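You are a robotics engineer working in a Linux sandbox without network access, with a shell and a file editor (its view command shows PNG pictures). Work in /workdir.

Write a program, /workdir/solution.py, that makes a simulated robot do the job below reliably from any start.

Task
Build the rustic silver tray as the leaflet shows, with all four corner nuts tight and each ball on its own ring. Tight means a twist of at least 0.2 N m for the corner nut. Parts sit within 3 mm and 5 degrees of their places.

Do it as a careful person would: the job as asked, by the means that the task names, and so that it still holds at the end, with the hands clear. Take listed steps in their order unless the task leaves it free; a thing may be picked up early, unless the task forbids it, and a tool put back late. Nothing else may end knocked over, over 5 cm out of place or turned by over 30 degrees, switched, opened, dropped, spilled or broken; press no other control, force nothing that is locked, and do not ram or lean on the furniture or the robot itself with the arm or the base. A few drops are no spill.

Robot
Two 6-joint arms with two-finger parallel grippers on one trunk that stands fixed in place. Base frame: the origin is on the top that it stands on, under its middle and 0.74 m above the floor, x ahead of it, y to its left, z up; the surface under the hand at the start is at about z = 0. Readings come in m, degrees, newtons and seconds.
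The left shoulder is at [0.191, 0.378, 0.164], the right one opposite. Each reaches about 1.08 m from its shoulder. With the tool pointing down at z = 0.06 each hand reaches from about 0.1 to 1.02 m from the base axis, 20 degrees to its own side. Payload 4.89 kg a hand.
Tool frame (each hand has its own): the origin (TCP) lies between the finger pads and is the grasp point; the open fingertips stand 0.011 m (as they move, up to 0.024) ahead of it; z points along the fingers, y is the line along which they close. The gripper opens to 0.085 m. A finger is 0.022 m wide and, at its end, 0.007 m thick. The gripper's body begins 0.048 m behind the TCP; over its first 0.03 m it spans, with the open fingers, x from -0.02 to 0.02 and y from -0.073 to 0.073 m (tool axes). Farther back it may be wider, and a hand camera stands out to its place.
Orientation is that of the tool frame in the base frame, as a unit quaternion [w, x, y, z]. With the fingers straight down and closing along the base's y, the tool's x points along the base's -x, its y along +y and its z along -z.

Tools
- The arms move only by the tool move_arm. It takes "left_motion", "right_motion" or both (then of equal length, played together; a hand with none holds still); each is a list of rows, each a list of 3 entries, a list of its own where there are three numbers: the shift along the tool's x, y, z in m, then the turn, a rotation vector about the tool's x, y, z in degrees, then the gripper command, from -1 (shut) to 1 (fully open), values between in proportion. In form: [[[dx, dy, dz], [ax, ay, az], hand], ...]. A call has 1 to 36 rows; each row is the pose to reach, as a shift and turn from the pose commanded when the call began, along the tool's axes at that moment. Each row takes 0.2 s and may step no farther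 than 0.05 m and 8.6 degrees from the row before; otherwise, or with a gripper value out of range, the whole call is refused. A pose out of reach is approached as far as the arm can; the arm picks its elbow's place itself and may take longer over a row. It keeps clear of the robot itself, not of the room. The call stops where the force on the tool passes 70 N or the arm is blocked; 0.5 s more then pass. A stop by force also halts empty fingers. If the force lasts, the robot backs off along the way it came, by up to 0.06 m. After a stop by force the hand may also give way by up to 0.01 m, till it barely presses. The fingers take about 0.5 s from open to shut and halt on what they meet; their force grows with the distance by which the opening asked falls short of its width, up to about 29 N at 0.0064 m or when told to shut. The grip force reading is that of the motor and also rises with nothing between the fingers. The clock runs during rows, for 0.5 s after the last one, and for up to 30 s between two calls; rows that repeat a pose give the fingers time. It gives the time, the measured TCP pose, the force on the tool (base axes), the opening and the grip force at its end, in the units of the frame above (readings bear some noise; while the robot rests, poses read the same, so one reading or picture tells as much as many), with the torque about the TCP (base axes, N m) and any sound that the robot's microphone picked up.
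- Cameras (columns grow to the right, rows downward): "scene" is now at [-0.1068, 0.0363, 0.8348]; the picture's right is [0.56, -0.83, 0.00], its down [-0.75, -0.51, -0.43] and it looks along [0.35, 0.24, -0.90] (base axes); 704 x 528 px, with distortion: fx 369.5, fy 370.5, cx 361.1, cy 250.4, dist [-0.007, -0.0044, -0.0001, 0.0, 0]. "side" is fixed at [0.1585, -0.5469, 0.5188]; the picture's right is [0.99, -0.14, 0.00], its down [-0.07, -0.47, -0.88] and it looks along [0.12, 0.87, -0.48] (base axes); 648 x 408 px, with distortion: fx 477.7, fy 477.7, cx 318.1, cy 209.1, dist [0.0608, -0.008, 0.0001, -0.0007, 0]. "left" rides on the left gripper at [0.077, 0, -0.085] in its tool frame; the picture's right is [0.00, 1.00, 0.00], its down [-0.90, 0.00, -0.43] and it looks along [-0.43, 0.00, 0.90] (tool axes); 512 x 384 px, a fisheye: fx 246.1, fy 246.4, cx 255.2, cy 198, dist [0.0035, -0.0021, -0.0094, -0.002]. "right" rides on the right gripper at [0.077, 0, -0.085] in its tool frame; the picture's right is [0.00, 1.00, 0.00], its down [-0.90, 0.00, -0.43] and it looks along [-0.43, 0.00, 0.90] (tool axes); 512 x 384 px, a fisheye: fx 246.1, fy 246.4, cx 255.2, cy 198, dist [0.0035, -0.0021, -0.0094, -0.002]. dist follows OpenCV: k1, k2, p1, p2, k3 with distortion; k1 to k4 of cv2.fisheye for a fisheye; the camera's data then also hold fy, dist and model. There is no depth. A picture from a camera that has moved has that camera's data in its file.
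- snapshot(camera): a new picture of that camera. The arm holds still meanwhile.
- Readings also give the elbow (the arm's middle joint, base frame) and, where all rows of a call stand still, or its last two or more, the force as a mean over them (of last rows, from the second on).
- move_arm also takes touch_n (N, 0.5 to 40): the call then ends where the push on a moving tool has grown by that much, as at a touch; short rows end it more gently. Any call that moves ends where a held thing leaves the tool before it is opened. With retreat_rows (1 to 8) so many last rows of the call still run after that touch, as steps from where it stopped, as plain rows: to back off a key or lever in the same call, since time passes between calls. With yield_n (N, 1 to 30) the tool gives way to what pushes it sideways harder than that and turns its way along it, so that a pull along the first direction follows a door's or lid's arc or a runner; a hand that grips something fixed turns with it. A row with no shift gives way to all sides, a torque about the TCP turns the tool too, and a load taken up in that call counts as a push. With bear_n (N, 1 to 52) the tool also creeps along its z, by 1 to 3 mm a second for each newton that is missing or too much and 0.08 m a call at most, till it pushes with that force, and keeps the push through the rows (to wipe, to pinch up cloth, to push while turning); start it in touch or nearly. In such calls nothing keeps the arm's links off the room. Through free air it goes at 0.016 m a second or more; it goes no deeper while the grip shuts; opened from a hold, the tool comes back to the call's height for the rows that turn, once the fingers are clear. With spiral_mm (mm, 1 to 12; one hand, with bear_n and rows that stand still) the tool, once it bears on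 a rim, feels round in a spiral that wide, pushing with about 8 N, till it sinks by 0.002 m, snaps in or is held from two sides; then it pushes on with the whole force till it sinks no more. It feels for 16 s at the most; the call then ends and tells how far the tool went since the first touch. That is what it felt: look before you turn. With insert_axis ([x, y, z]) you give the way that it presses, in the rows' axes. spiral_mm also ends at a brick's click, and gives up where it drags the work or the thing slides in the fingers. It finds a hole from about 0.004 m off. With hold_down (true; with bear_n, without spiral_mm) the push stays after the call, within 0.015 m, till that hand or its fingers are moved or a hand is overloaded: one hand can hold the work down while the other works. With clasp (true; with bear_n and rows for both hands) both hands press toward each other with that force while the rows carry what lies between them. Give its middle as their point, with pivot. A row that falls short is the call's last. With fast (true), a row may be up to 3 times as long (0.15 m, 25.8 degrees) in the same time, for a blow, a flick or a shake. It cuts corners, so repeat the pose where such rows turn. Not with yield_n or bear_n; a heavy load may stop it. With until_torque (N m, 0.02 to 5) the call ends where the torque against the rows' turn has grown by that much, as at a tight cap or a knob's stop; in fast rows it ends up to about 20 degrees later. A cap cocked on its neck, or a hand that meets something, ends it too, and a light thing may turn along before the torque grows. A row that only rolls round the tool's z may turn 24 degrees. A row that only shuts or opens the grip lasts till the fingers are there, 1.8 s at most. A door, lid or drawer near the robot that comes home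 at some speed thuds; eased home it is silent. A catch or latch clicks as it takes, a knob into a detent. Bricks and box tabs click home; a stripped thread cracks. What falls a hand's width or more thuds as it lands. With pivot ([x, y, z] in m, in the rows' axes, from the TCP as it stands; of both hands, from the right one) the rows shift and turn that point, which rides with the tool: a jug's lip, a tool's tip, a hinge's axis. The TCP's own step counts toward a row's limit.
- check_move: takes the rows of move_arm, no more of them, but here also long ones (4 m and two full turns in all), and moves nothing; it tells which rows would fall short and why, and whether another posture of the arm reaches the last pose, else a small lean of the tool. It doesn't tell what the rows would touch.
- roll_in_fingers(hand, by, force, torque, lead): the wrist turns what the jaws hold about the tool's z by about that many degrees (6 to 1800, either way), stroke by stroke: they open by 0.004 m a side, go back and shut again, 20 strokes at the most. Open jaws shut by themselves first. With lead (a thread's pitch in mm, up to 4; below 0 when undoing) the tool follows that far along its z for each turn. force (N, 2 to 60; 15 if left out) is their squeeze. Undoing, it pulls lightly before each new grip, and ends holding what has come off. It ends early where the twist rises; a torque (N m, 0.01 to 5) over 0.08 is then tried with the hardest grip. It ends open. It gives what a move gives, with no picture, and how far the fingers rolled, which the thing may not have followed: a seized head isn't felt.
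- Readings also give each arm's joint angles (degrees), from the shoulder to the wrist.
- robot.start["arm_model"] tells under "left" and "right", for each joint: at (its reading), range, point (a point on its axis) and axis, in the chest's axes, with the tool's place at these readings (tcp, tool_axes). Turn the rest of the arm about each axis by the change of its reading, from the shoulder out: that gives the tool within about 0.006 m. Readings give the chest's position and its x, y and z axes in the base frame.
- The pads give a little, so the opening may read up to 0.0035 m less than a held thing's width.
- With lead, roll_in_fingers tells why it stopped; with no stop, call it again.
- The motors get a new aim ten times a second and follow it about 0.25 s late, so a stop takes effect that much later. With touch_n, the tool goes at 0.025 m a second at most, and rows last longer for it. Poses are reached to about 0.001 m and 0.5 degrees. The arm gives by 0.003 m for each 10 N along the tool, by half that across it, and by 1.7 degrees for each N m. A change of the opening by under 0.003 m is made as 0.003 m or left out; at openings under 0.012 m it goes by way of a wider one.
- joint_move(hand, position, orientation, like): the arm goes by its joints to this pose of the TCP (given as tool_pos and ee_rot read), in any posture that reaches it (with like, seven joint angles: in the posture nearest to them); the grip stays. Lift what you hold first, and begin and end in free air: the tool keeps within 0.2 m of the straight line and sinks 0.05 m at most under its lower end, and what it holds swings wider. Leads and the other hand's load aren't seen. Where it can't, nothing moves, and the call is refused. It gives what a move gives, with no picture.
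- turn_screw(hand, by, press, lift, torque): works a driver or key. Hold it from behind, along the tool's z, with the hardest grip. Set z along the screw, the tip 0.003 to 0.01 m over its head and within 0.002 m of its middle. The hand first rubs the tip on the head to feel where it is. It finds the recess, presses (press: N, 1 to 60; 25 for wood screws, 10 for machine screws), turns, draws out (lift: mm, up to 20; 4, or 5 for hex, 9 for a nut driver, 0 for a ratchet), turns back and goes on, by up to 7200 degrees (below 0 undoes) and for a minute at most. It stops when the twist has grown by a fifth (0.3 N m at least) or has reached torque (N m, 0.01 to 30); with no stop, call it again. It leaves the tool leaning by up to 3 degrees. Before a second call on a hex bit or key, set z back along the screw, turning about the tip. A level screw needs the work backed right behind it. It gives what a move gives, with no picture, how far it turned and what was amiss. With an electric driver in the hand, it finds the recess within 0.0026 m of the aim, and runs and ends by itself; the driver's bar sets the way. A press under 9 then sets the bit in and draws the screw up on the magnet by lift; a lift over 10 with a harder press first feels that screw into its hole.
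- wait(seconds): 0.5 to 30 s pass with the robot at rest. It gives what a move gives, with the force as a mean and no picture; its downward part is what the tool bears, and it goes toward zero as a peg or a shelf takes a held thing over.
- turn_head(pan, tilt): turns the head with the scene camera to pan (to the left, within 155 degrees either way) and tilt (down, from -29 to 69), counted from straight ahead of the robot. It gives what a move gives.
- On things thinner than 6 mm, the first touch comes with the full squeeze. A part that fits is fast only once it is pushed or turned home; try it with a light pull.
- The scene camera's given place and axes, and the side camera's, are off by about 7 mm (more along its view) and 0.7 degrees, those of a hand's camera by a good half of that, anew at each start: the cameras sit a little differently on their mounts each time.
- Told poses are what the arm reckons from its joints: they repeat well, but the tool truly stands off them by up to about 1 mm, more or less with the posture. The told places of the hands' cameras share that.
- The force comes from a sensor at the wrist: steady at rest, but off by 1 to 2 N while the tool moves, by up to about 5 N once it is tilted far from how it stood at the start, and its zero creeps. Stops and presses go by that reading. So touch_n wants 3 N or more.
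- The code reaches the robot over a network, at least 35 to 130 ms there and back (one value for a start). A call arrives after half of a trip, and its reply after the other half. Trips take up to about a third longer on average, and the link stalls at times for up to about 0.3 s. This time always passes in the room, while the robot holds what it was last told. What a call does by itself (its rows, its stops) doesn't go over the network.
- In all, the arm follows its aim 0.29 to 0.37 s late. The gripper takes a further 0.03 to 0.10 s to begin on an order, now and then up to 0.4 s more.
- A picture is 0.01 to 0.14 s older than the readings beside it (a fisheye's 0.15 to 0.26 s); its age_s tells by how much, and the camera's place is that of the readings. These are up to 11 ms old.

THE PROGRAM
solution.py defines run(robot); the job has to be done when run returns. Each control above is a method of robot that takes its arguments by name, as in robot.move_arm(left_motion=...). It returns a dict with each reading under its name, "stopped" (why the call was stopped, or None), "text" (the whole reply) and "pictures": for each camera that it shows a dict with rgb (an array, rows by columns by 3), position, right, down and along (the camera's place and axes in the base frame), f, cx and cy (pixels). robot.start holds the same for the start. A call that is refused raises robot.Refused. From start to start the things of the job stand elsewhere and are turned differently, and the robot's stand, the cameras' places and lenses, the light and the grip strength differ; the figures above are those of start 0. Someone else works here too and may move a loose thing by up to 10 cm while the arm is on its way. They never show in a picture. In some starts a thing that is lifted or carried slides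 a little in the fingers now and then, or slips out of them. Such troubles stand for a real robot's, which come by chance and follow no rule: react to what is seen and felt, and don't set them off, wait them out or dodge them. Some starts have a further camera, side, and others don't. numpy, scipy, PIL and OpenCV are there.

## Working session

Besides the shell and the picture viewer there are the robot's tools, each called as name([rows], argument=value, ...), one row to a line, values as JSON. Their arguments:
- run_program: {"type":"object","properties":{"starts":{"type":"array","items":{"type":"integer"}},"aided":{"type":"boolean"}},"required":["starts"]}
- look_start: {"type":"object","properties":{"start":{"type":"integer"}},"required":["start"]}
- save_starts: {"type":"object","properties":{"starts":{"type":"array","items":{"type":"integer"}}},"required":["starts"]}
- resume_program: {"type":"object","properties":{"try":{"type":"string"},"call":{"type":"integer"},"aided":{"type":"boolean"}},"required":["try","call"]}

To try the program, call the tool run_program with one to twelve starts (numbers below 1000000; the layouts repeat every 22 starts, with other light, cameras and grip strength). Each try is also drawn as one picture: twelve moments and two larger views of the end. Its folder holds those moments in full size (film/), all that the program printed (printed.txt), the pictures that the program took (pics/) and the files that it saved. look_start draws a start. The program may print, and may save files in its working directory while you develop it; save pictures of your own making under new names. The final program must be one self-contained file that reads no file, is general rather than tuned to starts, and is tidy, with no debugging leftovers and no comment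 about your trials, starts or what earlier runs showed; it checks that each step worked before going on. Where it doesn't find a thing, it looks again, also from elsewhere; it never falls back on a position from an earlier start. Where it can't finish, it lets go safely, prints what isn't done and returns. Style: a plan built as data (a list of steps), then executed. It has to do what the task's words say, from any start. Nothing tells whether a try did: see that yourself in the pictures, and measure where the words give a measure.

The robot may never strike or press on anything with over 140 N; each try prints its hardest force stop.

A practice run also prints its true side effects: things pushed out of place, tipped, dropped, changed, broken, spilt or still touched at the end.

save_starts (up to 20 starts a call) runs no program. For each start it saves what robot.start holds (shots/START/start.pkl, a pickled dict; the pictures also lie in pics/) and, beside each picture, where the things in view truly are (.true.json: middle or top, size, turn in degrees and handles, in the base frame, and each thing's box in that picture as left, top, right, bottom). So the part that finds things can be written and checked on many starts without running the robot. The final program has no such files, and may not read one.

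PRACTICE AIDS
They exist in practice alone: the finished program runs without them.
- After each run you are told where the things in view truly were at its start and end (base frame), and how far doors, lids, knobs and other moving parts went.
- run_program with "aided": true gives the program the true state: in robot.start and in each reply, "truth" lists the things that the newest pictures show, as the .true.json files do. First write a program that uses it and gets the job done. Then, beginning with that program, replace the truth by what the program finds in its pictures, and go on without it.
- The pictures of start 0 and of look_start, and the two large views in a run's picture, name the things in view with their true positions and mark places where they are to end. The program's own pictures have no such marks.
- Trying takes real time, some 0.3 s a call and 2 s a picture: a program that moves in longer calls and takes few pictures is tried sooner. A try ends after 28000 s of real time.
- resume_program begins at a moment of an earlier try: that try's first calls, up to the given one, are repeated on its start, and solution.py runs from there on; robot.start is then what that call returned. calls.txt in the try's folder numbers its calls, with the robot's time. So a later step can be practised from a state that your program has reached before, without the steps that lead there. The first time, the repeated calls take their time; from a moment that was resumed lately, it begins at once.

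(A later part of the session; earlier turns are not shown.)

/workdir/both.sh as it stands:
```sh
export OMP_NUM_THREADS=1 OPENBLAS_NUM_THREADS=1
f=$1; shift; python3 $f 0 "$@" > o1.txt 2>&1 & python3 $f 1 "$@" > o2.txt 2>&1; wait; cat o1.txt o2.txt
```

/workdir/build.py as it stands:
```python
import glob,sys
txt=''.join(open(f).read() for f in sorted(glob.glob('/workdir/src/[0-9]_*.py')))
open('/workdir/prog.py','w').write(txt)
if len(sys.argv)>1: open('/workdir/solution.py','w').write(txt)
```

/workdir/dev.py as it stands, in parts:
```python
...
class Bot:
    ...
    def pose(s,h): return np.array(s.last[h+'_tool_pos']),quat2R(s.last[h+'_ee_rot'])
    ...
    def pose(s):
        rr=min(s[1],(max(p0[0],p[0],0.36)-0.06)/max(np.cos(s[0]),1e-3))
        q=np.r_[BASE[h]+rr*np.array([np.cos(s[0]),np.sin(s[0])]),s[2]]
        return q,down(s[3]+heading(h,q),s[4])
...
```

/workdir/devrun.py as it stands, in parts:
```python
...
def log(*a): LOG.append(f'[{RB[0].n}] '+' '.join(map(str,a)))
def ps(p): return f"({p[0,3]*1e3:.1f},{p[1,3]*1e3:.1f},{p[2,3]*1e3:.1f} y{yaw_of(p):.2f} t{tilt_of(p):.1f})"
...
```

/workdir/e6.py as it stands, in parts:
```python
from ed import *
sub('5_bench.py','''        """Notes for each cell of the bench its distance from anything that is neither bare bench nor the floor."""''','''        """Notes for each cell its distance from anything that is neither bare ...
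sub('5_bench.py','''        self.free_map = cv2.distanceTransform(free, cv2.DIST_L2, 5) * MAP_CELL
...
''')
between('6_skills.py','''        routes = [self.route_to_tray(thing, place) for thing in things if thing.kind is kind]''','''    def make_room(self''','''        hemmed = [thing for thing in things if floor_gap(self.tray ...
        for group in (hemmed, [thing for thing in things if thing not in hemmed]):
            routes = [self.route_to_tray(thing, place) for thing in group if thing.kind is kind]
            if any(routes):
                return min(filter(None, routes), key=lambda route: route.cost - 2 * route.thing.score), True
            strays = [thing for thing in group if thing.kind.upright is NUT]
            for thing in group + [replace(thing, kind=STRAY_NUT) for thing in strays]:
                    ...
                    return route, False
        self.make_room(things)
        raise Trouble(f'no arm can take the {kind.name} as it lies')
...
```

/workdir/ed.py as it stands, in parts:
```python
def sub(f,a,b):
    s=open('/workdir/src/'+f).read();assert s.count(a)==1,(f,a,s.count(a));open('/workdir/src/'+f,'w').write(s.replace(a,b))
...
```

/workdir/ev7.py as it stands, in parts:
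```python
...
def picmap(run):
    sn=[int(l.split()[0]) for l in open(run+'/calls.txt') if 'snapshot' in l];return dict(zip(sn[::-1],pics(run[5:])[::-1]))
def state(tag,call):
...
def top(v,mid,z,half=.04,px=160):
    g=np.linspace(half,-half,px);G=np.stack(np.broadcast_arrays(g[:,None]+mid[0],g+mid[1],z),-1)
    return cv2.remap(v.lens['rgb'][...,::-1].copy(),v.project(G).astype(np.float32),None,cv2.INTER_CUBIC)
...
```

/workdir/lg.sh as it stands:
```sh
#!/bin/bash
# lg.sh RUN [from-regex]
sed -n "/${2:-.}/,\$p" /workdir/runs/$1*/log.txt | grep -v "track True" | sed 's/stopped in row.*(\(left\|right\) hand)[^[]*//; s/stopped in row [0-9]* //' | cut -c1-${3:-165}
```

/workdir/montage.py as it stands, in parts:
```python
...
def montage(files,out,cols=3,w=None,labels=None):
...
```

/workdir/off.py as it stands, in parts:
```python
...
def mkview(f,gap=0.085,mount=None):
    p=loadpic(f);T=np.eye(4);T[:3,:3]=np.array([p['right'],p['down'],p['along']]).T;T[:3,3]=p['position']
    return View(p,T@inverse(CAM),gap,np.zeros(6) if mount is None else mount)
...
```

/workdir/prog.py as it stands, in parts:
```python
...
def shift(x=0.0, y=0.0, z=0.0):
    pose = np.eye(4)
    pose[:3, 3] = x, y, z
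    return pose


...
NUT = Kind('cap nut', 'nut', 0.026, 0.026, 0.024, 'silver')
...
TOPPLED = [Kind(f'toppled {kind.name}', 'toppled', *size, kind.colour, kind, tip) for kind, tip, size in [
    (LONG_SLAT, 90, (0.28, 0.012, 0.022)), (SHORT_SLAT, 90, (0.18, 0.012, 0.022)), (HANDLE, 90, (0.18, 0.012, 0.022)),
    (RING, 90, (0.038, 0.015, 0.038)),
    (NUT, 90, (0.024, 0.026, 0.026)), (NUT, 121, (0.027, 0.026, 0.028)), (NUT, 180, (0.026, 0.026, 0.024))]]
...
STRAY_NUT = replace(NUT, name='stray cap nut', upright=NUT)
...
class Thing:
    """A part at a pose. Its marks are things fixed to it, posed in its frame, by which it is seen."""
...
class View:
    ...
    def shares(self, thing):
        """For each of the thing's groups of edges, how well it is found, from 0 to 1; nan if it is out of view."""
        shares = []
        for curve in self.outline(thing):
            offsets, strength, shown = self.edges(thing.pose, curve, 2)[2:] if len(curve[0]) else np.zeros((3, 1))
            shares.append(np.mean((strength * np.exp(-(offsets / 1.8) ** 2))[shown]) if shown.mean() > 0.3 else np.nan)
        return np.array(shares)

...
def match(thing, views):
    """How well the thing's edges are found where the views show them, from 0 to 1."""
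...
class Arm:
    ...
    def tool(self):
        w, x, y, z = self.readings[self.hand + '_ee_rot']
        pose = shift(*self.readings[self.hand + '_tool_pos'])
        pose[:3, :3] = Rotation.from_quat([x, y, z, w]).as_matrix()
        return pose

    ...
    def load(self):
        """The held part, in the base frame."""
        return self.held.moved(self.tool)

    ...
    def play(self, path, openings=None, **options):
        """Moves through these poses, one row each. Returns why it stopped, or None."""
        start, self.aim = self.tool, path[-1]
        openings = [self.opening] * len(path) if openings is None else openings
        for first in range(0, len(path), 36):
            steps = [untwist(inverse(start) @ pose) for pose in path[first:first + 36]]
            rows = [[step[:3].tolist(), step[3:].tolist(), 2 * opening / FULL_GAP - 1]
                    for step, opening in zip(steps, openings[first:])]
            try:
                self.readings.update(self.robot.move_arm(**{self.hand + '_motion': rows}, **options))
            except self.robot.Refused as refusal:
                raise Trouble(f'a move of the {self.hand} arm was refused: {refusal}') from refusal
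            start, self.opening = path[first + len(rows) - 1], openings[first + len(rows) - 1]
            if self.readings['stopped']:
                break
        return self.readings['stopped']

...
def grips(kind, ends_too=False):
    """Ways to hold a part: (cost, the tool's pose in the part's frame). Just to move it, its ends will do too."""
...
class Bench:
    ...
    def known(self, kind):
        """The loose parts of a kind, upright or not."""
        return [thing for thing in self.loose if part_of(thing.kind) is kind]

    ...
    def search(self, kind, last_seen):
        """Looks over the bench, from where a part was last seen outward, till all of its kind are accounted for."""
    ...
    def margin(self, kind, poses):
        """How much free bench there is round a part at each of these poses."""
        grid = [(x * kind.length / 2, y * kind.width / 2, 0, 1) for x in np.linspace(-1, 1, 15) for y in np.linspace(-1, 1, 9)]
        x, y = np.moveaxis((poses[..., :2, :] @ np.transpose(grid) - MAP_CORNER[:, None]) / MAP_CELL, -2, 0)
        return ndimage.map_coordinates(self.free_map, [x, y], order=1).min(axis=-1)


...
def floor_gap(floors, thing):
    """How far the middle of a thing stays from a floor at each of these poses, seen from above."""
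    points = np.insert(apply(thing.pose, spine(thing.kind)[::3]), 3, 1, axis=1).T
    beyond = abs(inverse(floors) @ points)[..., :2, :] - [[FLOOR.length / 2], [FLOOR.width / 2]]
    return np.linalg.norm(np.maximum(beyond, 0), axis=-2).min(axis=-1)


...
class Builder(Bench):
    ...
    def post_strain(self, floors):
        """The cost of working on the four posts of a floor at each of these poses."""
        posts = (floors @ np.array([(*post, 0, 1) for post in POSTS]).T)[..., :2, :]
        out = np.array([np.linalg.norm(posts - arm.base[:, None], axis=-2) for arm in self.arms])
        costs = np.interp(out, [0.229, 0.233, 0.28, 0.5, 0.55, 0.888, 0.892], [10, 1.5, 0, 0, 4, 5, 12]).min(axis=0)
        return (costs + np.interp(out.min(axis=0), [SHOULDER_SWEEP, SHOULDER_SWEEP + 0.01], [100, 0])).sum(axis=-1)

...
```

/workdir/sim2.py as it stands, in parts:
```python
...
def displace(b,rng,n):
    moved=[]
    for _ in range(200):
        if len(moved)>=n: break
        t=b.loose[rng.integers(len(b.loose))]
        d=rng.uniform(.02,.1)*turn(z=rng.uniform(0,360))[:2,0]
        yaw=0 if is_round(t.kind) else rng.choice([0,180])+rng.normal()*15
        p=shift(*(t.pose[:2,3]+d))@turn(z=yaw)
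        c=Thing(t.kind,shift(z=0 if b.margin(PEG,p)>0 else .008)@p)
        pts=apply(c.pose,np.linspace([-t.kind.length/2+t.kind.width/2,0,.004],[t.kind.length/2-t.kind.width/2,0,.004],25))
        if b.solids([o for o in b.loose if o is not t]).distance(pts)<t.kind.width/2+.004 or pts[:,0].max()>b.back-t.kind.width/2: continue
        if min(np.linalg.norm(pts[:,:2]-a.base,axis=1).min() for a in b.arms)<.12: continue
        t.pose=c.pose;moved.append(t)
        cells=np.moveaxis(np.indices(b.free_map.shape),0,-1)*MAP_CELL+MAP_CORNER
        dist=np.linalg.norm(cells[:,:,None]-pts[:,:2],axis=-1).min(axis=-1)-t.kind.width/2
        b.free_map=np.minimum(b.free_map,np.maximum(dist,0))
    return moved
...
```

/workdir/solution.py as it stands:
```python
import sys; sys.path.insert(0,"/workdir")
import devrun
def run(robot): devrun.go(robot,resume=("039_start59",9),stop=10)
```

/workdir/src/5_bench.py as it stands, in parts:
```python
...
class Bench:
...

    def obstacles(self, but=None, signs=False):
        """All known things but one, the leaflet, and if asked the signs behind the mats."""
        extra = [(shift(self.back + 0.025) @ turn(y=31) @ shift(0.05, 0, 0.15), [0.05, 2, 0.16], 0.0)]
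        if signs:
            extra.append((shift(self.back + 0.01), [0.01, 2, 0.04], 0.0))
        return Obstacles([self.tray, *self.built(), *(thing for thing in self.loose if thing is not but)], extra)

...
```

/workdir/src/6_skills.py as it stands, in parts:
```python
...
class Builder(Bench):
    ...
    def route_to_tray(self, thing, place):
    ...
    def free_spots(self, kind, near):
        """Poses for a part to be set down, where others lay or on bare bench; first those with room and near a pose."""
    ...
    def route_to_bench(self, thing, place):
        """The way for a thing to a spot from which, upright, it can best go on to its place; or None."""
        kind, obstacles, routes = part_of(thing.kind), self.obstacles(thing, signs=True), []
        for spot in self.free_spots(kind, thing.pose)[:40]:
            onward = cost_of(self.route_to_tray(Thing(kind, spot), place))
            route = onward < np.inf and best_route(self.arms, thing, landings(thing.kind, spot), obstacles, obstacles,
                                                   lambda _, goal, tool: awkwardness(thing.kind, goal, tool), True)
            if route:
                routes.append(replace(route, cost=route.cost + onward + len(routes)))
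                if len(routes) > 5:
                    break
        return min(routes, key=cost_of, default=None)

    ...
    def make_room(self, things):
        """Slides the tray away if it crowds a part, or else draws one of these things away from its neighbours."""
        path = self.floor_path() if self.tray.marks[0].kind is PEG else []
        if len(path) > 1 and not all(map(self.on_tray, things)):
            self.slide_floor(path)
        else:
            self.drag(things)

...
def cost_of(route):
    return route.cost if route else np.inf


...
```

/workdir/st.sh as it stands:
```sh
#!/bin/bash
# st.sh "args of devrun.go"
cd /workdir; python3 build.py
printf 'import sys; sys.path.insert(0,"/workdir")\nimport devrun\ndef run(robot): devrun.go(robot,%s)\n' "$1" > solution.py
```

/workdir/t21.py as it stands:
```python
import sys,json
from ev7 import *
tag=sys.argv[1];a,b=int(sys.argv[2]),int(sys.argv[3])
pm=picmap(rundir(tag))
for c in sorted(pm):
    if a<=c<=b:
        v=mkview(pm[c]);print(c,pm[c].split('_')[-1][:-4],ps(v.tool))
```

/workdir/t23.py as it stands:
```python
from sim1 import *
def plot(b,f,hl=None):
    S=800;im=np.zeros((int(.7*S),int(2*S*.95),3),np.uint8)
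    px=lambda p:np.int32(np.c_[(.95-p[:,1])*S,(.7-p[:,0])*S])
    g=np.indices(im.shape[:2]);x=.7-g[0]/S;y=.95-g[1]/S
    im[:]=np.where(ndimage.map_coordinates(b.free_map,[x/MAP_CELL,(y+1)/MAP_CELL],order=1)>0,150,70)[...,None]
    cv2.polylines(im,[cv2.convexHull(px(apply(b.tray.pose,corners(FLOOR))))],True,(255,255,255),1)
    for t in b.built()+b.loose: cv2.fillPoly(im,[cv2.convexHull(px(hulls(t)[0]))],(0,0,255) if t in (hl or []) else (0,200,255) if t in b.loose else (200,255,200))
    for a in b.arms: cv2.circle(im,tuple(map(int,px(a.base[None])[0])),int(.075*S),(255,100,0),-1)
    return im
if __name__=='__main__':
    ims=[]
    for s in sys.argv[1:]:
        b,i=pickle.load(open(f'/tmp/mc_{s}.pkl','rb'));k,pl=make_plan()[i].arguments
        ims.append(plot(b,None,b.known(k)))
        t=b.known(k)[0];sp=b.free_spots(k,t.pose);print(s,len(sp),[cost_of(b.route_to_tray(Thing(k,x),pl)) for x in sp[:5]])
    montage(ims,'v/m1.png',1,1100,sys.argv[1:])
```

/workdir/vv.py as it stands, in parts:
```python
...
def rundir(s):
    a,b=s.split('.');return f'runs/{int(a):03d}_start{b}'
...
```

```bash
cd /workdir && python3 - <<'E'
s=open('e6.py').read()
a=s.index("            strays = [thing"); b=s.index("        self.make_room(things)")
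s=s[:a]+'''            route = next(filter(None, (self.route_to_bench(thing, place) for thing in group)), None)
            if route:
                return route, False
'''+s[b:]
s+='''
sub('6_skills.py',"""                    break
        return min(routes, key=cost_of, default=None)
""","""                    break
        if not routes and kind is NUT and thing.kind in TOPPLED:
            thing.kind = STRAY_NUT
            return self.route_to_bench(thing, place)
        return min(routes, key=cost_of, default=None)
""")
'''
open('e6.py','w').write(s)
E
python3 e6.py && python3 build.py && sed -i 's/<t.kind.width\/2+.004 or/<t.kind.width\/2+.012 or/; s/for a in b.arms)<.12: continue/for a in b.arms)<.15 or pts[:,0].min()<.14: continue/; s/np.maximum(dist,0))/dist)/; s/if b.margin(PEG,p)>0/if b.margin(PEG,p)>-.01/' sim2.py && sh both.sh sim1.py | cut -c1-230
```

```text
start10 back 0.516 [-0.89  0.62] 20 (290.8,-223.0,-2.7 y-17.24 t0.0) -> (360.8,-223.0,-2.7 y-43.24 t0.0) 8 strain 0.1 room 0.010 min 0.010 1.6s
    r2.1 r1.4 r1.1 r1.7 r1.9 r1.2 r5.0 r2.3 r3.6(100,1s) r3.5(100,1s) r3.9(100,1s) l7.9>r3.2(100,5s) r1.7 r1.1 r1.1 r3.1 r1.7 r1.1 r1.3 r1.7
start14 back 0.454 [-0.5  1. ] 20 (299.7,322.8,0.2 y-90.24 t0.0) -> (369.7,332.8,0.2 y-90.24 t0.0) 8 strain 1.3 room 0.027 min 0.027 1.3s
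    l2.4 l1.4 l1.6 l1.5 l1.4 l1.5 l2.3 l1.2 l3.4(100,2s) l3.3(100,1s) l3.7(100,1s) l3.9(100,1s) l1.5 l1.3 l1.2 l4.8 l1.6 l1.3 l1.2 l1.8
start16 back 0.465 [-0.5  1. ] 20 (294.9,354.1,1.9 y9.88 t0.0) -> (364.9,334.1,1.9 y81.38 t0.0) 12 strain 0.8 room 0.023 min 0.008 1.5s
    l2.1 l1.5 l0.9 l1.0 l1.8 l1.4 l2.9 l1.1 l3.4(90,2s) l3.7(100,2s) l3.5(100,1s) l3.3(100,1s) l1.6 l1.2 l1.0 r11.5 l1.6 l1.1 l1.1 l1.7
start18 back 0.471 [-0.51  1.  ] 20 (296.2,352.3,-0.7 y-12.10 t0.0) -> (386.2,332.3,-0.7 y-90.10 t0.0) 13 strain 0.8 room 0.028 min 0.008 1.4s
    l2.0 l1.6 l1.5 l0.9 l2.4 l1.2 l3.8 l1.2 l3.4(100,3s) l3.4(100,2s) l3.6(100,1s) l3.8(100,1s) l1.7 l1.3 l1.0 l2.3 l1.6 l1.3 l1.2 l1.7
start28 back 0.474 [-0.5  1. ] 20 (286.7,347.2,-2.0 y-17.78 t0.0) -> (376.7,327.2,-2.0 y-95.78 t0.0) 13 strain 0.7 room 0.024 min 0.009 1.7s
    l1.9 l1.5 l1.1 l0.9 l2.7 l1.1 l3.1 l1.2 l3.4(100,3s) l3.4(100,1s) l3.7(100,1s) l3.8(100,1s) l1.6 l1.1 l1.1 l2.9 l1.6 l1.3 l1.2 l1.6
start8 back 0.517 [-0.89  0.62] 20 (308.3,-227.6,1.9 y16.53 t0.0) -> (368.3,-217.6,1.9 y-41.97 t0.0) 10 strain 0.0 room 0.013 min 0.013 1.4s
    r2.5 r1.4 r1.3 r2.9 r1.5 r1.2 r5.1 r1.3 r3.4(100,1s) r3.5(100,1s) r4.1(100,1s) r8.7>r3.5(90,5s) r1.7 r1.0 r1.2 r3.3 r1.7 r1.1 r1.3 r1.7
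start15 back 0.518 [-0.89  0.51] 20 (302.6,-298.9,1.2 y-10.83 t0.0) -> (372.6,-268.9,1.2 y-4.33 t0.0) 8 strain 4.7 room 0.033 min 0.028 1.6s
    r1.6 r1.6 r1.6 r1.0 r2.1 r1.3 r1.4 r0.9 r3.7(100,2s) r3.2(100,1s) r6.1>l4.9(100,6s) r3.5(100,0s) r1.9 r1.0 r1.1 r3.7 r1.5 r1.0 r1.2 r1.8
start17 back 0.469 [-0.51  1.  ] 20 (311.2,328.8,-2.7 y87.98 t0.0) -> (371.2,338.8,-2.7 y87.98 t0.0) 7 strain 1.1 room 0.030 min 0.030 1.3s
    l2.0 l1.9 l0.9 l2.4 l1.1 l1.4 l4.4 l1.3 l3.6(100,2s) l3.7(100,2s) l3.3(100,1s) l4.5(100,1s) l1.7 l1.0 l1.2 l2.2 l1.6 l1.1 l1.1 l1.6
start3 back 0.520 [-0.89  0.62] 20 (309.3,-229.0,-1.9 y20.22 t0.0) -> (359.3,-219.0,-1.9 y-44.78 t0.0) 11 strain 0.0 room 0.014 min 0.014 1.3s
    r1.9 r1.7 r1.1 r4.2 r1.5 r1.2 r4.7 r1.1 r3.5(100,2s) r3.6(100,1s) r3.8(100,1s) r6.9>r3.4(90,6s) r1.8 r1.1 r1.1 r2.9 r1.7 r1.1 r1.3 r1.7
start7 back 0.425 [-0.5  1. ] 19 (251.5,333.0,-4.2 y-90.28 t0.0) -> (341.5,313.0,-4.2 y-90.28 t0.0) 10 strain 5.0 room 0.013 min 0.013 1.6s
    l2.1 l2.0 l1.2 l0.8 l2.4 l1.5 l6.7 l1.1 l3.3(100,2s) l3.4(100,1s) r4.7(100,1s) none l1.5 l1.2 l1.0 l2.8 l1.3 l1.2 l1.1 l1.6
```

```bash
cd /workdir && sh both.sh sim2.py 0 520 > mc.txt; grep -c "^ok" mc.txt; grep -v "^ok" mc.txt | cut -c1-260
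```

```text
60
```

```bash
cd /workdir && ./st.sh 'resume=("035_start51",12),stop=14'
```

```text
(no output)
```

resume_program(try="035_start51", call=554, aided=true)

```text
start 51: the program ran to its end; ended at 1835 s after 50 calls; force stops 0; side effects: none; picture: runs/044_start51/film.png
truly, at the start (base frame, m): plank floor middle [0.247, 0.333, 0.035], turned -91.0 degrees; long slat middle [0.268, 0.53, 0.014], turned 0.0 degrees; long slat middle [0.268, 0.576, 0.014], turned 0.0 degrees; long slat middle [0.268, 0.622, 0.014], turned 0.0 degrees; long slat middle [0.268, 0.668, 0.014], turned 0.0 degrees; short slat middle [0.253, 0.714, 0.014], turned 0.0 degrees; short slat middle [0.315, 0.779, 0.014], turned 17.0 degrees; tray handle middle [0.253, 0.132, 0.03], turned 0.0 degrees; tray handle middle [0.253, 0.082, 0.03], turned 0.0 degrees; ball ring middle [0.185, 0.039, 0.016], turned 92.0 degrees; white plastered ball middle [0.158, -0.093, 0.033], turned -90.0 degrees; ball ring middle [0.2, -0.028, 0.016], turned 105.0 degrees; large silver ball middle [0.231, -0.093, 0.039], turned -90.0 degrees; ball ring middle [0.322, -0.029, 0.016], turned -90.0 degrees; small silver ball middle [0.304, -0.093, 0.029], turned -90.0 degrees; ball ring middle [0.395, -0.029, 0.016], turned -90.0 degrees
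truly, at the end (base frame, m): plank floor middle [0.334, 0.341, 0.035], turned -91.0 degrees; long slat middle [0.409, 0.34, 0.042], turned -91.0 degrees; long slat middle [0.26, 0.343, 0.042], turned -91.0 degrees; long slat middle [0.409, 0.341, 0.018], turned 89.0 degrees; long slat middle [0.259, 0.342, 0.018], turned 90.0 degrees; short slat middle [0.336, 0.466, 0.03], turned 180.0 degrees; short slat middle [0.333, 0.216, 0.03], turned -1.0 degrees; tray handle middle [0.333, 0.216, 0.07], turned 0.0 degrees; tray handle middle [0.335, 0.466, 0.07], turned 180.0 degrees; ball ring middle [0.185, 0.039, 0.016], turned 92.0 degrees; white plastered ball middle [0.158, -0.093, 0.033], turned -90.0 degrees; ball ring middle [0.2, -0.028, 0.016], turned 105.0 degrees; large silver ball middle [0.231, -0.093, 0.039], turned -90.0 degrees; ball ring middle [0.322, -0.029, 0.016], turned -90.0 degrees; small silver ball middle [0.304, -0.093, 0.029], turned -90.0 degrees; ball ring middle [0.395, -0.029, 0.016], turned -90.0 degrees
565 cap nut 3: no arm can take the cap nut as it lies
578 cap nut 3: no arm can take the cap nut as it lies
591 cap nut 3: no arm can take the cap nut as it lies
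604 cap nut 3: no arm can take the cap nut as it lies
repeated trouble
real 364
```

```bash
cd /workdir && ./lg.sh 044_start51 "step 12" 220 | head -24; cat > t25.py <<'E'
from t23 import *
b=pickle.load(open('runs/035_start51/state12.pkl','rb'))
for t in b.known(NUT): print(t.kind.name,ps(t.pose),floor_gap(b.tray.pose,t))
for dx in (0,-.01):
  print([ '%.0f/%.1f'%(1e3*b.margin(FLOOR,shift(dx,y)@b.tray.pose),b.post_strain(shift(dx,y)@b.tray.pose)) for y in np.arange(-.04,.041,.01)])
cv2.imwrite('v/m1.png',plot(b,None,b.known(NUT))[:,:1000])
E
python3 t25.py
```

```text
[554] == step 12 cap nut 3 clock 1597.1 real 0
[554] path 3 (334.2,321.5,0.0 y-90.43 t0.0) (334.2,341.5,0.0 y-90.43 t0.0) strain 8.31 -> 10.00
[558]   touch (314.3,349.8,34.4 y-0.34 t0.1) dz 3.1
[565]   find_tray (333.6,341.7,0.0 y-90.51 t0.0) 0.95
[565] ## cap nut 3: no arm can take the cap nut as it lies
[567] path 1 (333.6,341.7,0.0 y-90.51 t0.0) (333.6,341.7,0.0 y-90.51 t0.0) strain 10.00 -> 10.00
[569]   touch (400.7,163.5,51.8 y-78.23 t0.4) dz 18.0
[578]   note toppled cap nut(393.0,168.0,0.0 y84.00 t0.0)0.45
[578]   looked round cap nut [401. 163.] missing True TILTED 
[578]   dragged ['stray cap nut(401.0,163.0,0.0 y-108.00 t0.0)']
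[578] ## cap nut 3: no arm can take the cap nut as it lies
[580] path 1 (333.6,341.7,0.0 y-90.51 t0.0) (333.6,341.7,0.0 y-90.51 t0.0) strain 10.00 -> 10.00
[582]   touch (393.6,168.4,50.7 y84.00 t0.3) dz 16.9
[591]   note toppled cap nut(389.0,169.0,0.0 y84.00 t0.0)0.43
[591]   looked round cap nut [393. 168.] missing True TILTED 
[591]   dragged ['stray cap nut(393.0,168.0,0.0 y84.00 t0.0)']
[591] ## cap nut 3: no arm can take the cap nut as it lies
[593] path 1 (333.6,341.7,0.0 y-90.51 t0.0) (333.6,341.7,0.0 y-90.51 t0.0) strain 10.00 -> 10.00
[595]   touch (388.9,169.5,50.9 y83.84 t0.2) dz 17.1
[604]   note toppled cap nut(389.0,169.0,0.0 y60.00 t0.0)0.43
[604]   looked round cap nut [389. 169.] missing True TILTED 
[604]   dragged ['stray cap nut(389.0,169.0,0.0 y84.00 t0.0)']
[604] ## cap nut 3: no arm can take the cap nut as it lies
toppled cap nut (401.0,163.0,0.0 y-108.00 t0.0) 0.018037973238394706
['0/4.9', '0/4.9', '5/4.9', '15/5.0', '23/8.3', '23/10.0', '23/10.0', '20/10.1', '10/10.3']
['0/99.6', '0/103.8', '5/102.7', '15/96.4', '25/84.9', '33/73.2', '30/51.7', '20/25.5', '10/10.6']
```

View /workdir/v/m1.png

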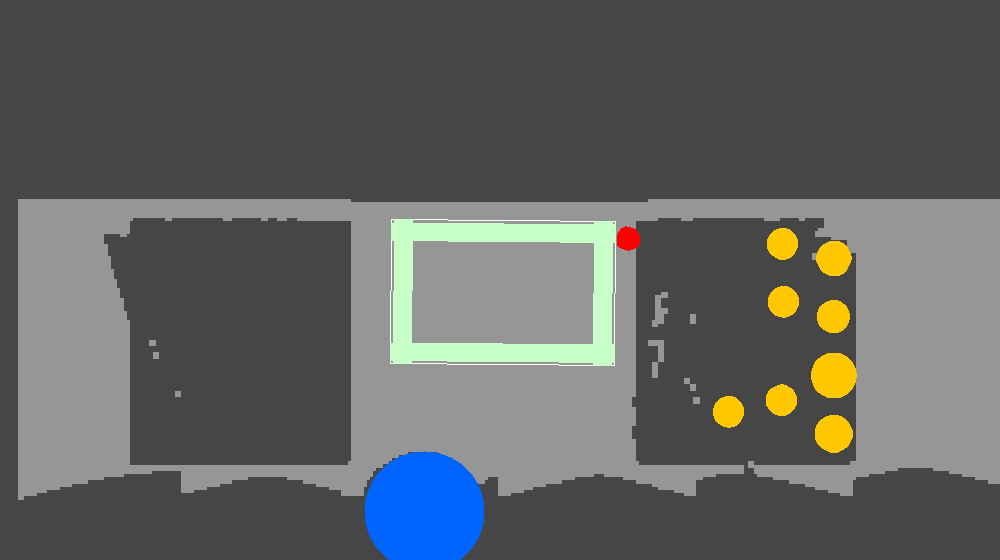

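```bash
cd /workdir && python3 - <<'E'
from ed import *
sub('6_skills.py','''        for spot in self.free_spots(kind, thing.pose)[:40]:
            onward = cost_of(self.route_to_tray(Thing(kind, spot), place))
''','''        dead_end = 30 if thing.kind is not kind or self.hemmed_in(thing) else np.inf
        for spot in self.free_spots(kind, thing.pose)[:40]:
            onward = min(cost_of(self.route_to_tray(Thing(kind, spot), place)), dead_end)
''')
sub('6_skills.py','''        hemmed = [thing for thing in things if floor_gap(self.tray.pose, thing) < 0.055]
        for group in (hemmed, [thing for thing in things if thing not in hemmed]):
''','''        for hemmed in (True, False):
            group = [thing for thing in things if self.hemmed_in(thing) == hemmed]
''')
sub('5_bench.py','''    def obstacles(self, but=None''','''    def hemmed_in(self, thing):
        """Whether a thing lies so near the tray that its walls are in the gripper's way."""
        return floor_gap(self.tray.pose, thing) < 0.052

    def obstacles(self, but=None''')
E
./st.sh 'resume=("035_start51",12),stop=14'
```

```text
(no output)
```

resume_program(try="035_start51", call=554, aided=true)

```text
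start 51: the program ran to its end; ended at 2181 s after 201 calls; force stops 0; side effects: none; picture: runs/045_start51/film.png
truly, at the start (base frame, m): plank floor middle [0.247, 0.333, 0.035], turned -91.0 degrees; long slat middle [0.268, 0.53, 0.014], turned 0.0 degrees; long slat middle [0.268, 0.576, 0.014], turned 0.0 degrees; long slat middle [0.268, 0.622, 0.014], turned 0.0 degrees; long slat middle [0.268, 0.668, 0.014], turned 0.0 degrees; short slat middle [0.253, 0.714, 0.014], turned 0.0 degrees; short slat middle [0.315, 0.779, 0.014], turned 17.0 degrees; tray handle middle [0.253, 0.132, 0.03], turned 0.0 degrees; tray handle middle [0.253, 0.082, 0.03], turned 0.0 degrees; ball ring middle [0.185, 0.039, 0.016], turned 92.0 degrees; white plastered ball middle [0.158, -0.093, 0.033], turned -90.0 degrees; ball ring middle [0.2, -0.028, 0.016], turned 105.0 degrees; large silver ball middle [0.231, -0.093, 0.039], turned -90.0 degrees; ball ring middle [0.322, -0.029, 0.016], turned -90.0 degrees; small silver ball middle [0.304, -0.093, 0.029], turned -90.0 degrees; ball ring middle [0.395, -0.029, 0.016], turned -90.0 degrees
truly, at the end (base frame, m): plank floor middle [0.333, 0.314, 0.035], turned -91.0 degrees; long slat middle [0.409, 0.313, 0.042], turned -91.0 degrees; long slat middle [0.259, 0.315, 0.042], turned -91.0 degrees; long slat middle [0.409, 0.313, 0.018], turned 89.0 degrees; long slat middle [0.259, 0.315, 0.018], turned 89.0 degrees; short slat middle [0.336, 0.438, 0.03], turned 179.0 degrees; short slat middle [0.332, 0.189, 0.03], turned -1.0 degrees; tray handle middle [0.332, 0.189, 0.07], turned -1.0 degrees; tray handle middle [0.335, 0.439, 0.07], turned 180.0 degrees; ball ring middle [0.185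, 0.039, 0.016], turned 92.0 degrees; white plastered ball middle [0.158, -0.093, 0.033], turned -90.0 degrees; ball ring middle [0.2, -0.028, 0.016], turned 105.0 degrees; large silver ball middle [0.231, -0.093, 0.039], turned -90.0 degrees; ball ring middle [0.322, -0.029, 0.016], turned -90.0 degrees; small silver ball middle [0.304, -0.093, 0.029], turned -90.0 degrees; ball ring middle [0.395, -0.029, 0.016], turned -90.0 degrees
565 cap nut 3: no arm can take the cap nut as it lies
578 cap nut 3: no arm can take the cap nut as it lies
614 cap nut 3: no arm can take the cap nut as it lies
real 527
```

```bash
cd /workdir && ./lg.sh 045_start51 "step 12" 200 | grep -v "twist\|held \[" | head -60
```

```text
[554] == step 12 cap nut 3 clock 1597.1 real 0
[554] path 3 (334.2,321.5,0.0 y-90.43 t0.0) (334.2,341.5,0.0 y-90.43 t0.0) strain 8.31 -> 10.00
[558]   touch (314.1,349.7,34.4 y-0.34 t0.1) dz 3.1
[565]   find_tray (333.7,341.8,0.0 y-90.53 t0.0) 0.95
[565] ## cap nut 3: no arm can take the cap nut as it lies
[567] path 1 (333.7,341.8,0.0 y-90.53 t0.0) (333.7,341.8,0.0 y-90.53 t0.0) strain 10.00 -> 10.00
[569]   touch (401.0,162.9,51.9 y-78.07 t0.3) dz 18.1
[578]   note toppled cap nut(390.0,168.0,0.0 y84.00 t0.0)0.45
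[578]   looked round cap nut [401. 163.] missing True TILTED 
[578]   dragged ['stray cap nut(401.0,163.0,0.0 y-108.00 t0.0)']
[578] ## cap nut 3: no arm can take the cap nut as it lies
[580] choose cap nut left cost 38.46 (390.0,168.0,0.0 y84.00 t0.0) tool (385.1,161.2,30.8 y54.00 t24.0) RELAY stray cap nut (245.3,78.8,39.3 y30.05 t24.0)
[584]   examine True (390.0,168.0,0.0 y84.00 t0.0) 0.43
[586]   touch (385.4,161.3,33.1 y54.16 t24.1) dz 2.3
[590]   carry 0.13
[592]   touch (245.2,78.5,42.2 y30.07 t24.0) dz 5.0
[603]   note large silver ball(230.8,-92.7,10.0 y-0.00 t0.0)0.85 small silver ball(304.2,-92.9,8.1 y-0.00 t0.0)0.83 ring(321.8,-28.4,7.2 y-0.00 t0.0)0.82 ring(199.6,-27.8,7.3 y-0.00 t0.0)0.79 ring(184
[603]   looked round cap nut [253.  83.] missing False TILTED 
[603] path 4 (333.7,341.8,0.0 y-90.53 t0.0) (333.7,311.8,0.0 y-90.53 t0.0) strain 10.00 -> 4.98
[607]   touch (313.7,369.7,34.6 y179.66 t0.3) dz 3.3
[614]   find_tray (333.4,313.8,0.0 y-90.42 t0.0) 0.94
[614] ## cap nut 3: no arm can take the cap nut as it lies
[616] choose cap nut right cost 4.78 (248.5,78.0,8.0 y-0.00 t0.0) tool (248.5,78.0,35.5 y-0.00 t0.0) -> (259.3,439.3,87.5 y179.58 t0.0)
[622]   examine True (249.1,77.9,8.1 y-0.00 t0.0) 0.66
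[628]   carry 0.13
[632]   misfit 0.51 line_up 0.61 [-0.16 -0.48 16.64  0.11  0.23 -0.06]
[633]   touch (261.3,438.5,94.5 y179.43 t0.4) dz 10.6
[633]   pressed True 7.6 misfit 0.18
[679]   torque stop 0.14 [0.13, 0.18, 0.0] [0.06, -0.16, -0.26]
[682]   screwed held z 61.6 grip 34.7 F[-0.7 -0.4 -0.2] M[ 0.09 -0.09  0.35] gap 0.0265
[684] ## done: cap nut 3
[684] == step 13 cap nut 4 clock 2006.6 real 412
[684] choose cap nut left cost 3.60 (125.5,17.0,8.0 y-0.00 t0.0) tool (125.5,17.0,35.5 y-0.00 t0.0) -> (258.1,188.6,87.5 y-0.51 t0.0)
[692]   examine True (125.7,16.8,8.1 y-0.00 t0.0) 0.58
[698]   carry 0.13
[703]   misfit 0.17 line_up 0.68 [-0.06 -0.16 17.1   0.11  0.12  0.01]
[704]   touch (256.2,188.8,94.9 y-0.69 t0.1) dz 10.1
[704]   pressed True 7.1 misfit 0.44
[748]   torque stop 0.14 [0.27, 0.12, -0.29] [0.07, -0.21, 0.0]
[753]   screwed held z 59.7 grip 34.6 F[ 1.3 -1.4 -0.2] M[0.21 0.09 0.41] gap 0.0269
[755] ## done: cap nut 4
```

```bash
cd /workdir && cp -r src/* src_v5/ && cat > t26.py <<'E'
import sys,json
from ev7 import *
# find look_round groups (4 views at z~.23) preceded by an examine
for tag in sys.argv[1:]:
    pm=picmap(rundir(tag));cs=sorted(pm);T={c:mkview(pm[c]).tool for c in cs}
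    for i in range(3,len(cs)-3):
        if all(abs(T[c][2,3]-.229)<.004 for c in cs[i:i+4]) and abs(T[cs[i-1]][2,3]-.229)>.004:
            print(tag,[(c,ps(T[c])) for c in cs[i-3:i]],cs[i:i+4])
E
python3 t26.py 38.48 38.49 38.52 38.54 38.58; python3 t21.py 38.54 50 100
```

```text
38.48 [(87, '(331.7,260.2,199.7 y7.46 t0.6)'), (89, '(335.2,682.1,148.4 y0.02 t0.0)'), (91, '(286.0,621.6,149.1 y0.01 t0.4)')] [98, 100, 102, 104]
38.48 [(150, '(384.5,456.2,169.3 y-8.31 t0.5)'), (152, '(412.1,527.3,199.9 y28.53 t0.0)'), (154, '(416.2,393.2,200.0 y28.59 t0.8)')] [159, 161, 163, 165]
38.49 [(106, '(325.5,-317.4,198.9 y5.80 t0.0)'), (108, '(402.3,224.7,146.9 y0.46 t0.0)'), (110, '(352.4,164.7,148.1 y-0.01 t0.6)')] [118, 120, 122, 124]
38.52 [(98, '(328.4,-321.5,199.6 y5.38 t0.0)'), (100, '(398.3,266.9,149.5 y1.04 t0.6)'), (102, '(349.1,206.7,149.1 y1.04 t0.0)')] [109, 111, 113, 115]
38.54 [(93, '(423.7,-200.7,199.7 y21.02 t0.0)'), (95, '(387.1,132.5,149.3 y0.07 t0.0)'), (97, '(338.9,72.6,149.1 y0.05 t0.7)')] [99, 101, 103, 105]
38.58 [(75, '(321.9,721.1,151.3 y3.45 t0.6)'), (77, '(277.4,659.7,149.6 y3.42 t0.3)'), (82, '(277.2,659.2,84.7 y3.42 t0.9)')] [86, 88, 90, 92]
38.58 [(101, '(313.7,568.8,149.3 y3.48 t0.5)'), (106, '(313.0,569.2,84.7 y3.45 t1.1)'), (108, '(291.7,327.8,126.3 y-90.16 t0.6)')] [112, 114, 116, 118]
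38.58 [(169, '(399.9,387.6,200.0 y29.40 t0.5)'), (171, '(331.4,576.0,149.9 y8.72 t6.2)'), (173, '(290.1,508.2,149.4 y9.25 t6.3)')] [175, 177, 179, 181]
38.58 [(206, '(293.4,725.4,148.6 y5.98 t1.3)'), (208, '(249.7,660.9,149.5 y6.98 t1.8)'), (213, '(249.9,661.2,85.1 y6.54 t0.0)')] [220, 222, 224, 226]
51 right (329.6,-164.0,199.1 y34.11 t0.4)
53 right (388.2,131.6,148.6 y-0.15 t0.6)
55 right (337.5,72.2,149.1 y-0.15 t0.8)
60 right (338.6,71.2,84.0 y-0.17 t0.9)
62 right (432.5,-169.8,124.1 y144.40 t0.7)
64 right (430.5,-169.8,102.4 y144.40 t0.0)
74 right (430.4,-170.9,125.0 y144.47 t0.0)
76 right (430.8,-170.4,102.5 y144.45 t0.6)
91 right (437.2,-67.4,199.1 y20.98 t0.0)
93 right (423.7,-200.7,199.7 y21.02 t0.0)
95 right (387.1,132.5,149.3 y0.07 t0.0)
97 right (338.9,72.6,149.1 y0.05 t0.7)
99 right (362.4,161.5,228.6 y45.15 t0.0)
```

```bash
cd /workdir && cat > t27.py <<'E'
from ev7 import *
ims=[];lab=[]
for tag,cs,m in [('38.48',(91,98),(.32,.62)),('38.49',(110,118),(.353,.165)),('38.52',(102,109),(.35,.206)),('38.48',(159,161),(.303,.74))]:
    for c in cs:
        ims.append(top(mkview(picmap(rundir(tag))[c]),m,.02,.16,300));lab.append(f'{tag}:{c}')
for c in (60,62,64,74): ims.append(cv2.imread(picmap(rundir('38.54'))[c])[:,64:448]);lab.append(str(c))
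montage(ims,'v/m1.png',4,380,lab)
E
python3 t27.py; sed -n 60,92p runs/038_start54/calls.txt | tr '\n' ';' | sed 's/move_arm/m/g; s/snapshot/S/g; s/ s / /g'
```

```text
60 184.7 S;61 191.0 m;62 191.0 S;63 193.1 m;64 193.1 S;65 195.0 m;66 200.5 m;67 202.2 m;68 207.7 m;69 208.8 m;70 214.3 m;71 215.3 m;72 217.0 m;73 218.6 m;74 218.7 S;75 220.7 m;76 220.7 S;77 222.6 m;78 228.1 m;79 229.2 m;80 234.7 m;81 235.8 m;82 241.3 m;83 242.3 m;84 243.8 m;85 245.5 m;86 248.4 m;87 250.4 m;88 251.9 m;89 254.0 m;90 259.4 m;91 259.4 S;92 261.6 m;
```

View /workdir/v/m1.png

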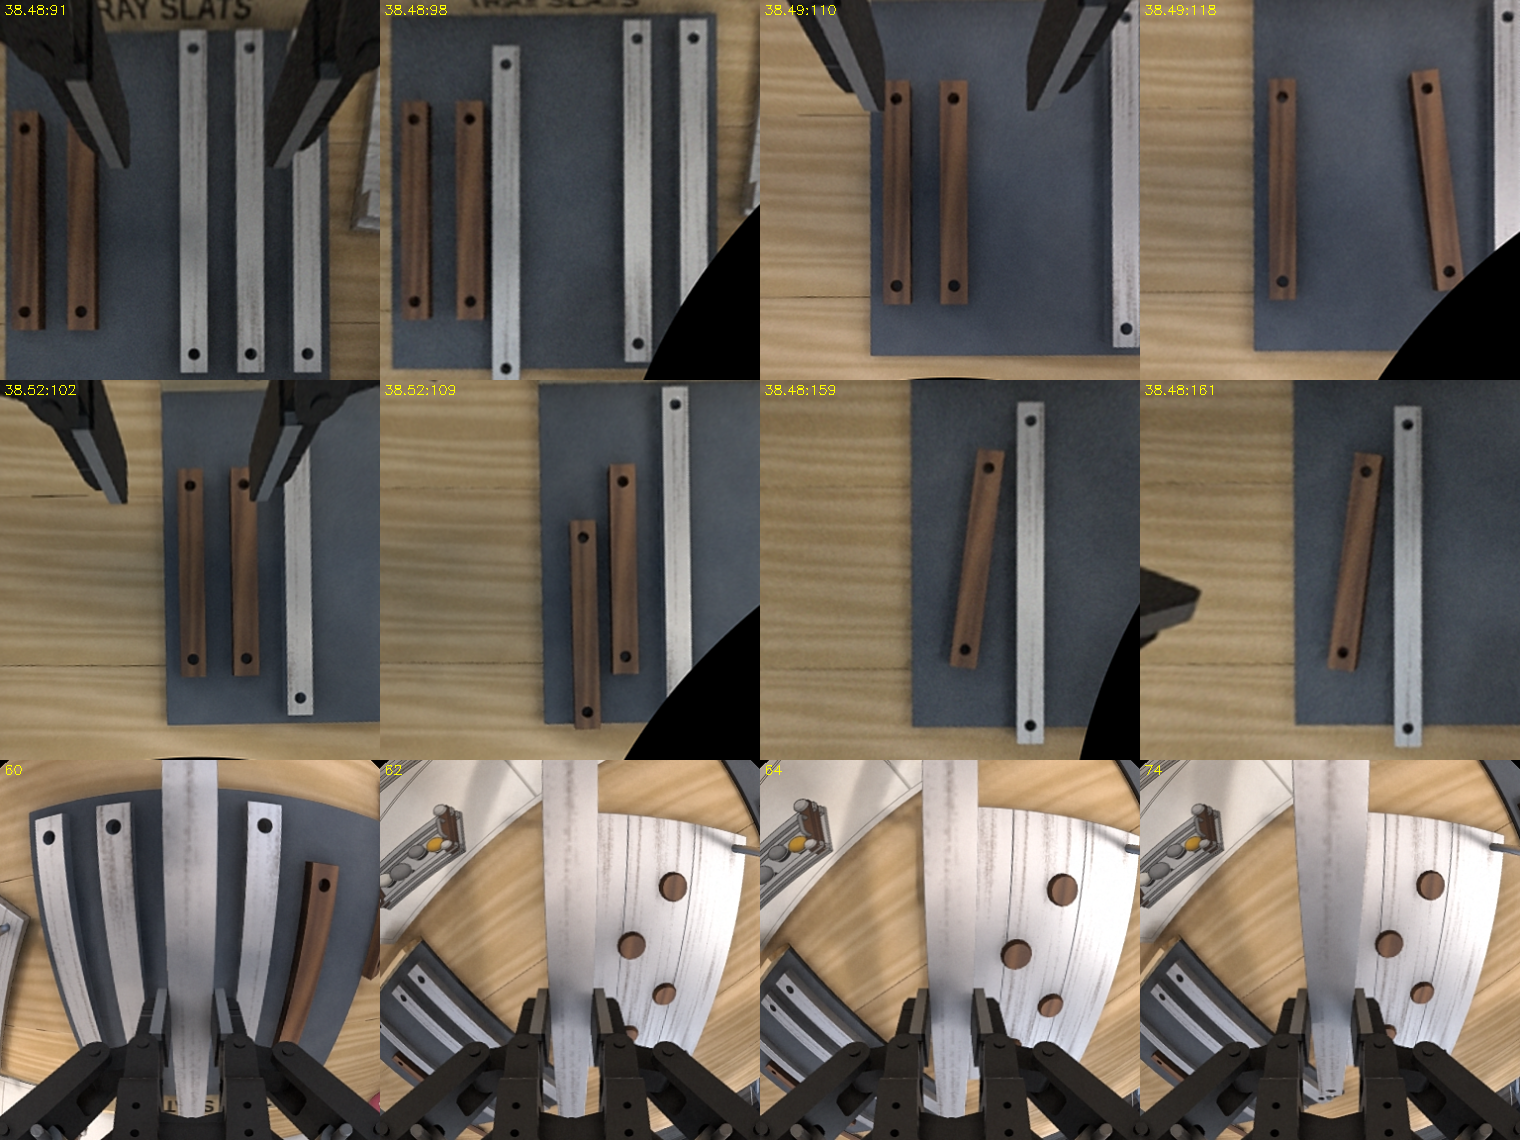

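```bash
cd /workdir && python3 - <<'E'
import re,glob,collections
S=collections.defaultdict(list)
for f in glob.glob('runs/03[245]_*/log.txt')+glob.glob('runs/039_*/log.txt'):
    kind=None;first=False
    for l in open(f):
        m=re.search(r'choose (\w+ ?\w*?) (left|right)',l)
        if m: kind=m.group(1);first='RELAY' not in l
        m=re.search(r'\[(\d+)\]   held \[(.*?)\] ([\d.]+)',l)
        if m and first: S[kind].append((float(m.group(3)),f[5:16],m.group(1)));first=False
for k,v in S.items(): v.sort();print(k,len(v),v[:4],v[len(v)//2][0])
E
cat > t28.py <<'E'
from ev7 import *
for tag,c in [('38.54',60),('38.58',82),('38.58',106)]:
    v=mkview(picmap(rundir(tag))[c],.022)
    g=list(grips(LONG_SLAT))[0][1]
    t=Thing(LONG_SLAT,v.tool@inverse(g))
    t=fit(t,[v],[.003,.001,0,0,0,.2]);print(t.score,v.shares(t))
    print([round(match(replace(t,pose=t.pose@shift(x)),[v]),2) for x in np.arange(-.1,.101,.01)])
E
python3 t28.py
```

```text
long slat 81 [(0.62, '035_start37', '144'), (0.69, '032_start27', '144'), (0.72, '035_start47', '119'), (0.81, '035_start38', '350')] 0.93
short slat 40 [(0.67, '035_start47', '172'), (0.68, '035_start47', '196'), (0.78, '032_start30', '107'), (0.8, '035_start46', '113')] 0.87
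handle 37 [(0.45, '032_start36', '273'), (0.46, '032_start37', '298'), (0.49, '035_start40', '289'), (0.5, '035_start37', '338')] 0.7
cap nut 78 [(0.33, '032_start40', '481'), (0.35, '035_start40', '525'), (0.38, '035_start46', '389'), (0.39, '035_start44', '356')] 0.59
ring 44 [(0.57, '035_start46', '543'), (0.58, '035_start38', '763'), (0.58, '035_start40', '687'), (0.58, '035_start46', '600')] 0.65
white ball 10 [(0.81, '035_start30', '1549'), (0.82, '035_start46', '618'), (0.85, '032_start27', '938'), (0.85, '032_start36', '731')] 0.88
gold ball 9 [(0.87, '035_start30', '1604'), (0.88, '035_start46', '673'), (0.89, '032_start27', '994'), (0.9, '035_start37', '981')] 0.9
0.21392552920044713 [0.76 0.03]
[0.0, 0.0, 0.0, 0.0, 0.0, 0.0, 0.0, np.float64(0.2), np.float64(0.19), np.float64(0.21), np.float64(0.21), np.float64(0.19), np.float64(0.23), np.float64(0.21), 0.0, 0.0, 0.0, 0.0, 0.0, 0.0, 0.0]
0.23840713667326785 [0.87 0.03]
[0.0, 0.0, 0.0, 0.0, 0.0, 0.0, 0.0, 0.0, np.float64(0.22), np.float64(0.22), np.float64(0.24), np.float64(0.24), np.float64(0.25), np.float64(0.24), 0.0, 0.0, 0.0, 0.0, 0.0, 0.0, 0.0]
0.23241451987538536 [0.85 0.03]
[0.0, 0.0, 0.0, 0.0, 0.0, 0.0, 0.0, 0.0, np.float64(0.22), np.float64(0.22), np.float64(0.23), np.float64(0.29), np.float64(0.28), np.float64(0.24), 0.0, 0.0, 0.0, 0.0, 0.0, 0.0, 0.0]
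```

```bash
cd /workdir && python3 vv.py 4 420 38.58:82r 38.58:106r 38.54:55r 38.54:60r
```

```text
(no output)
```

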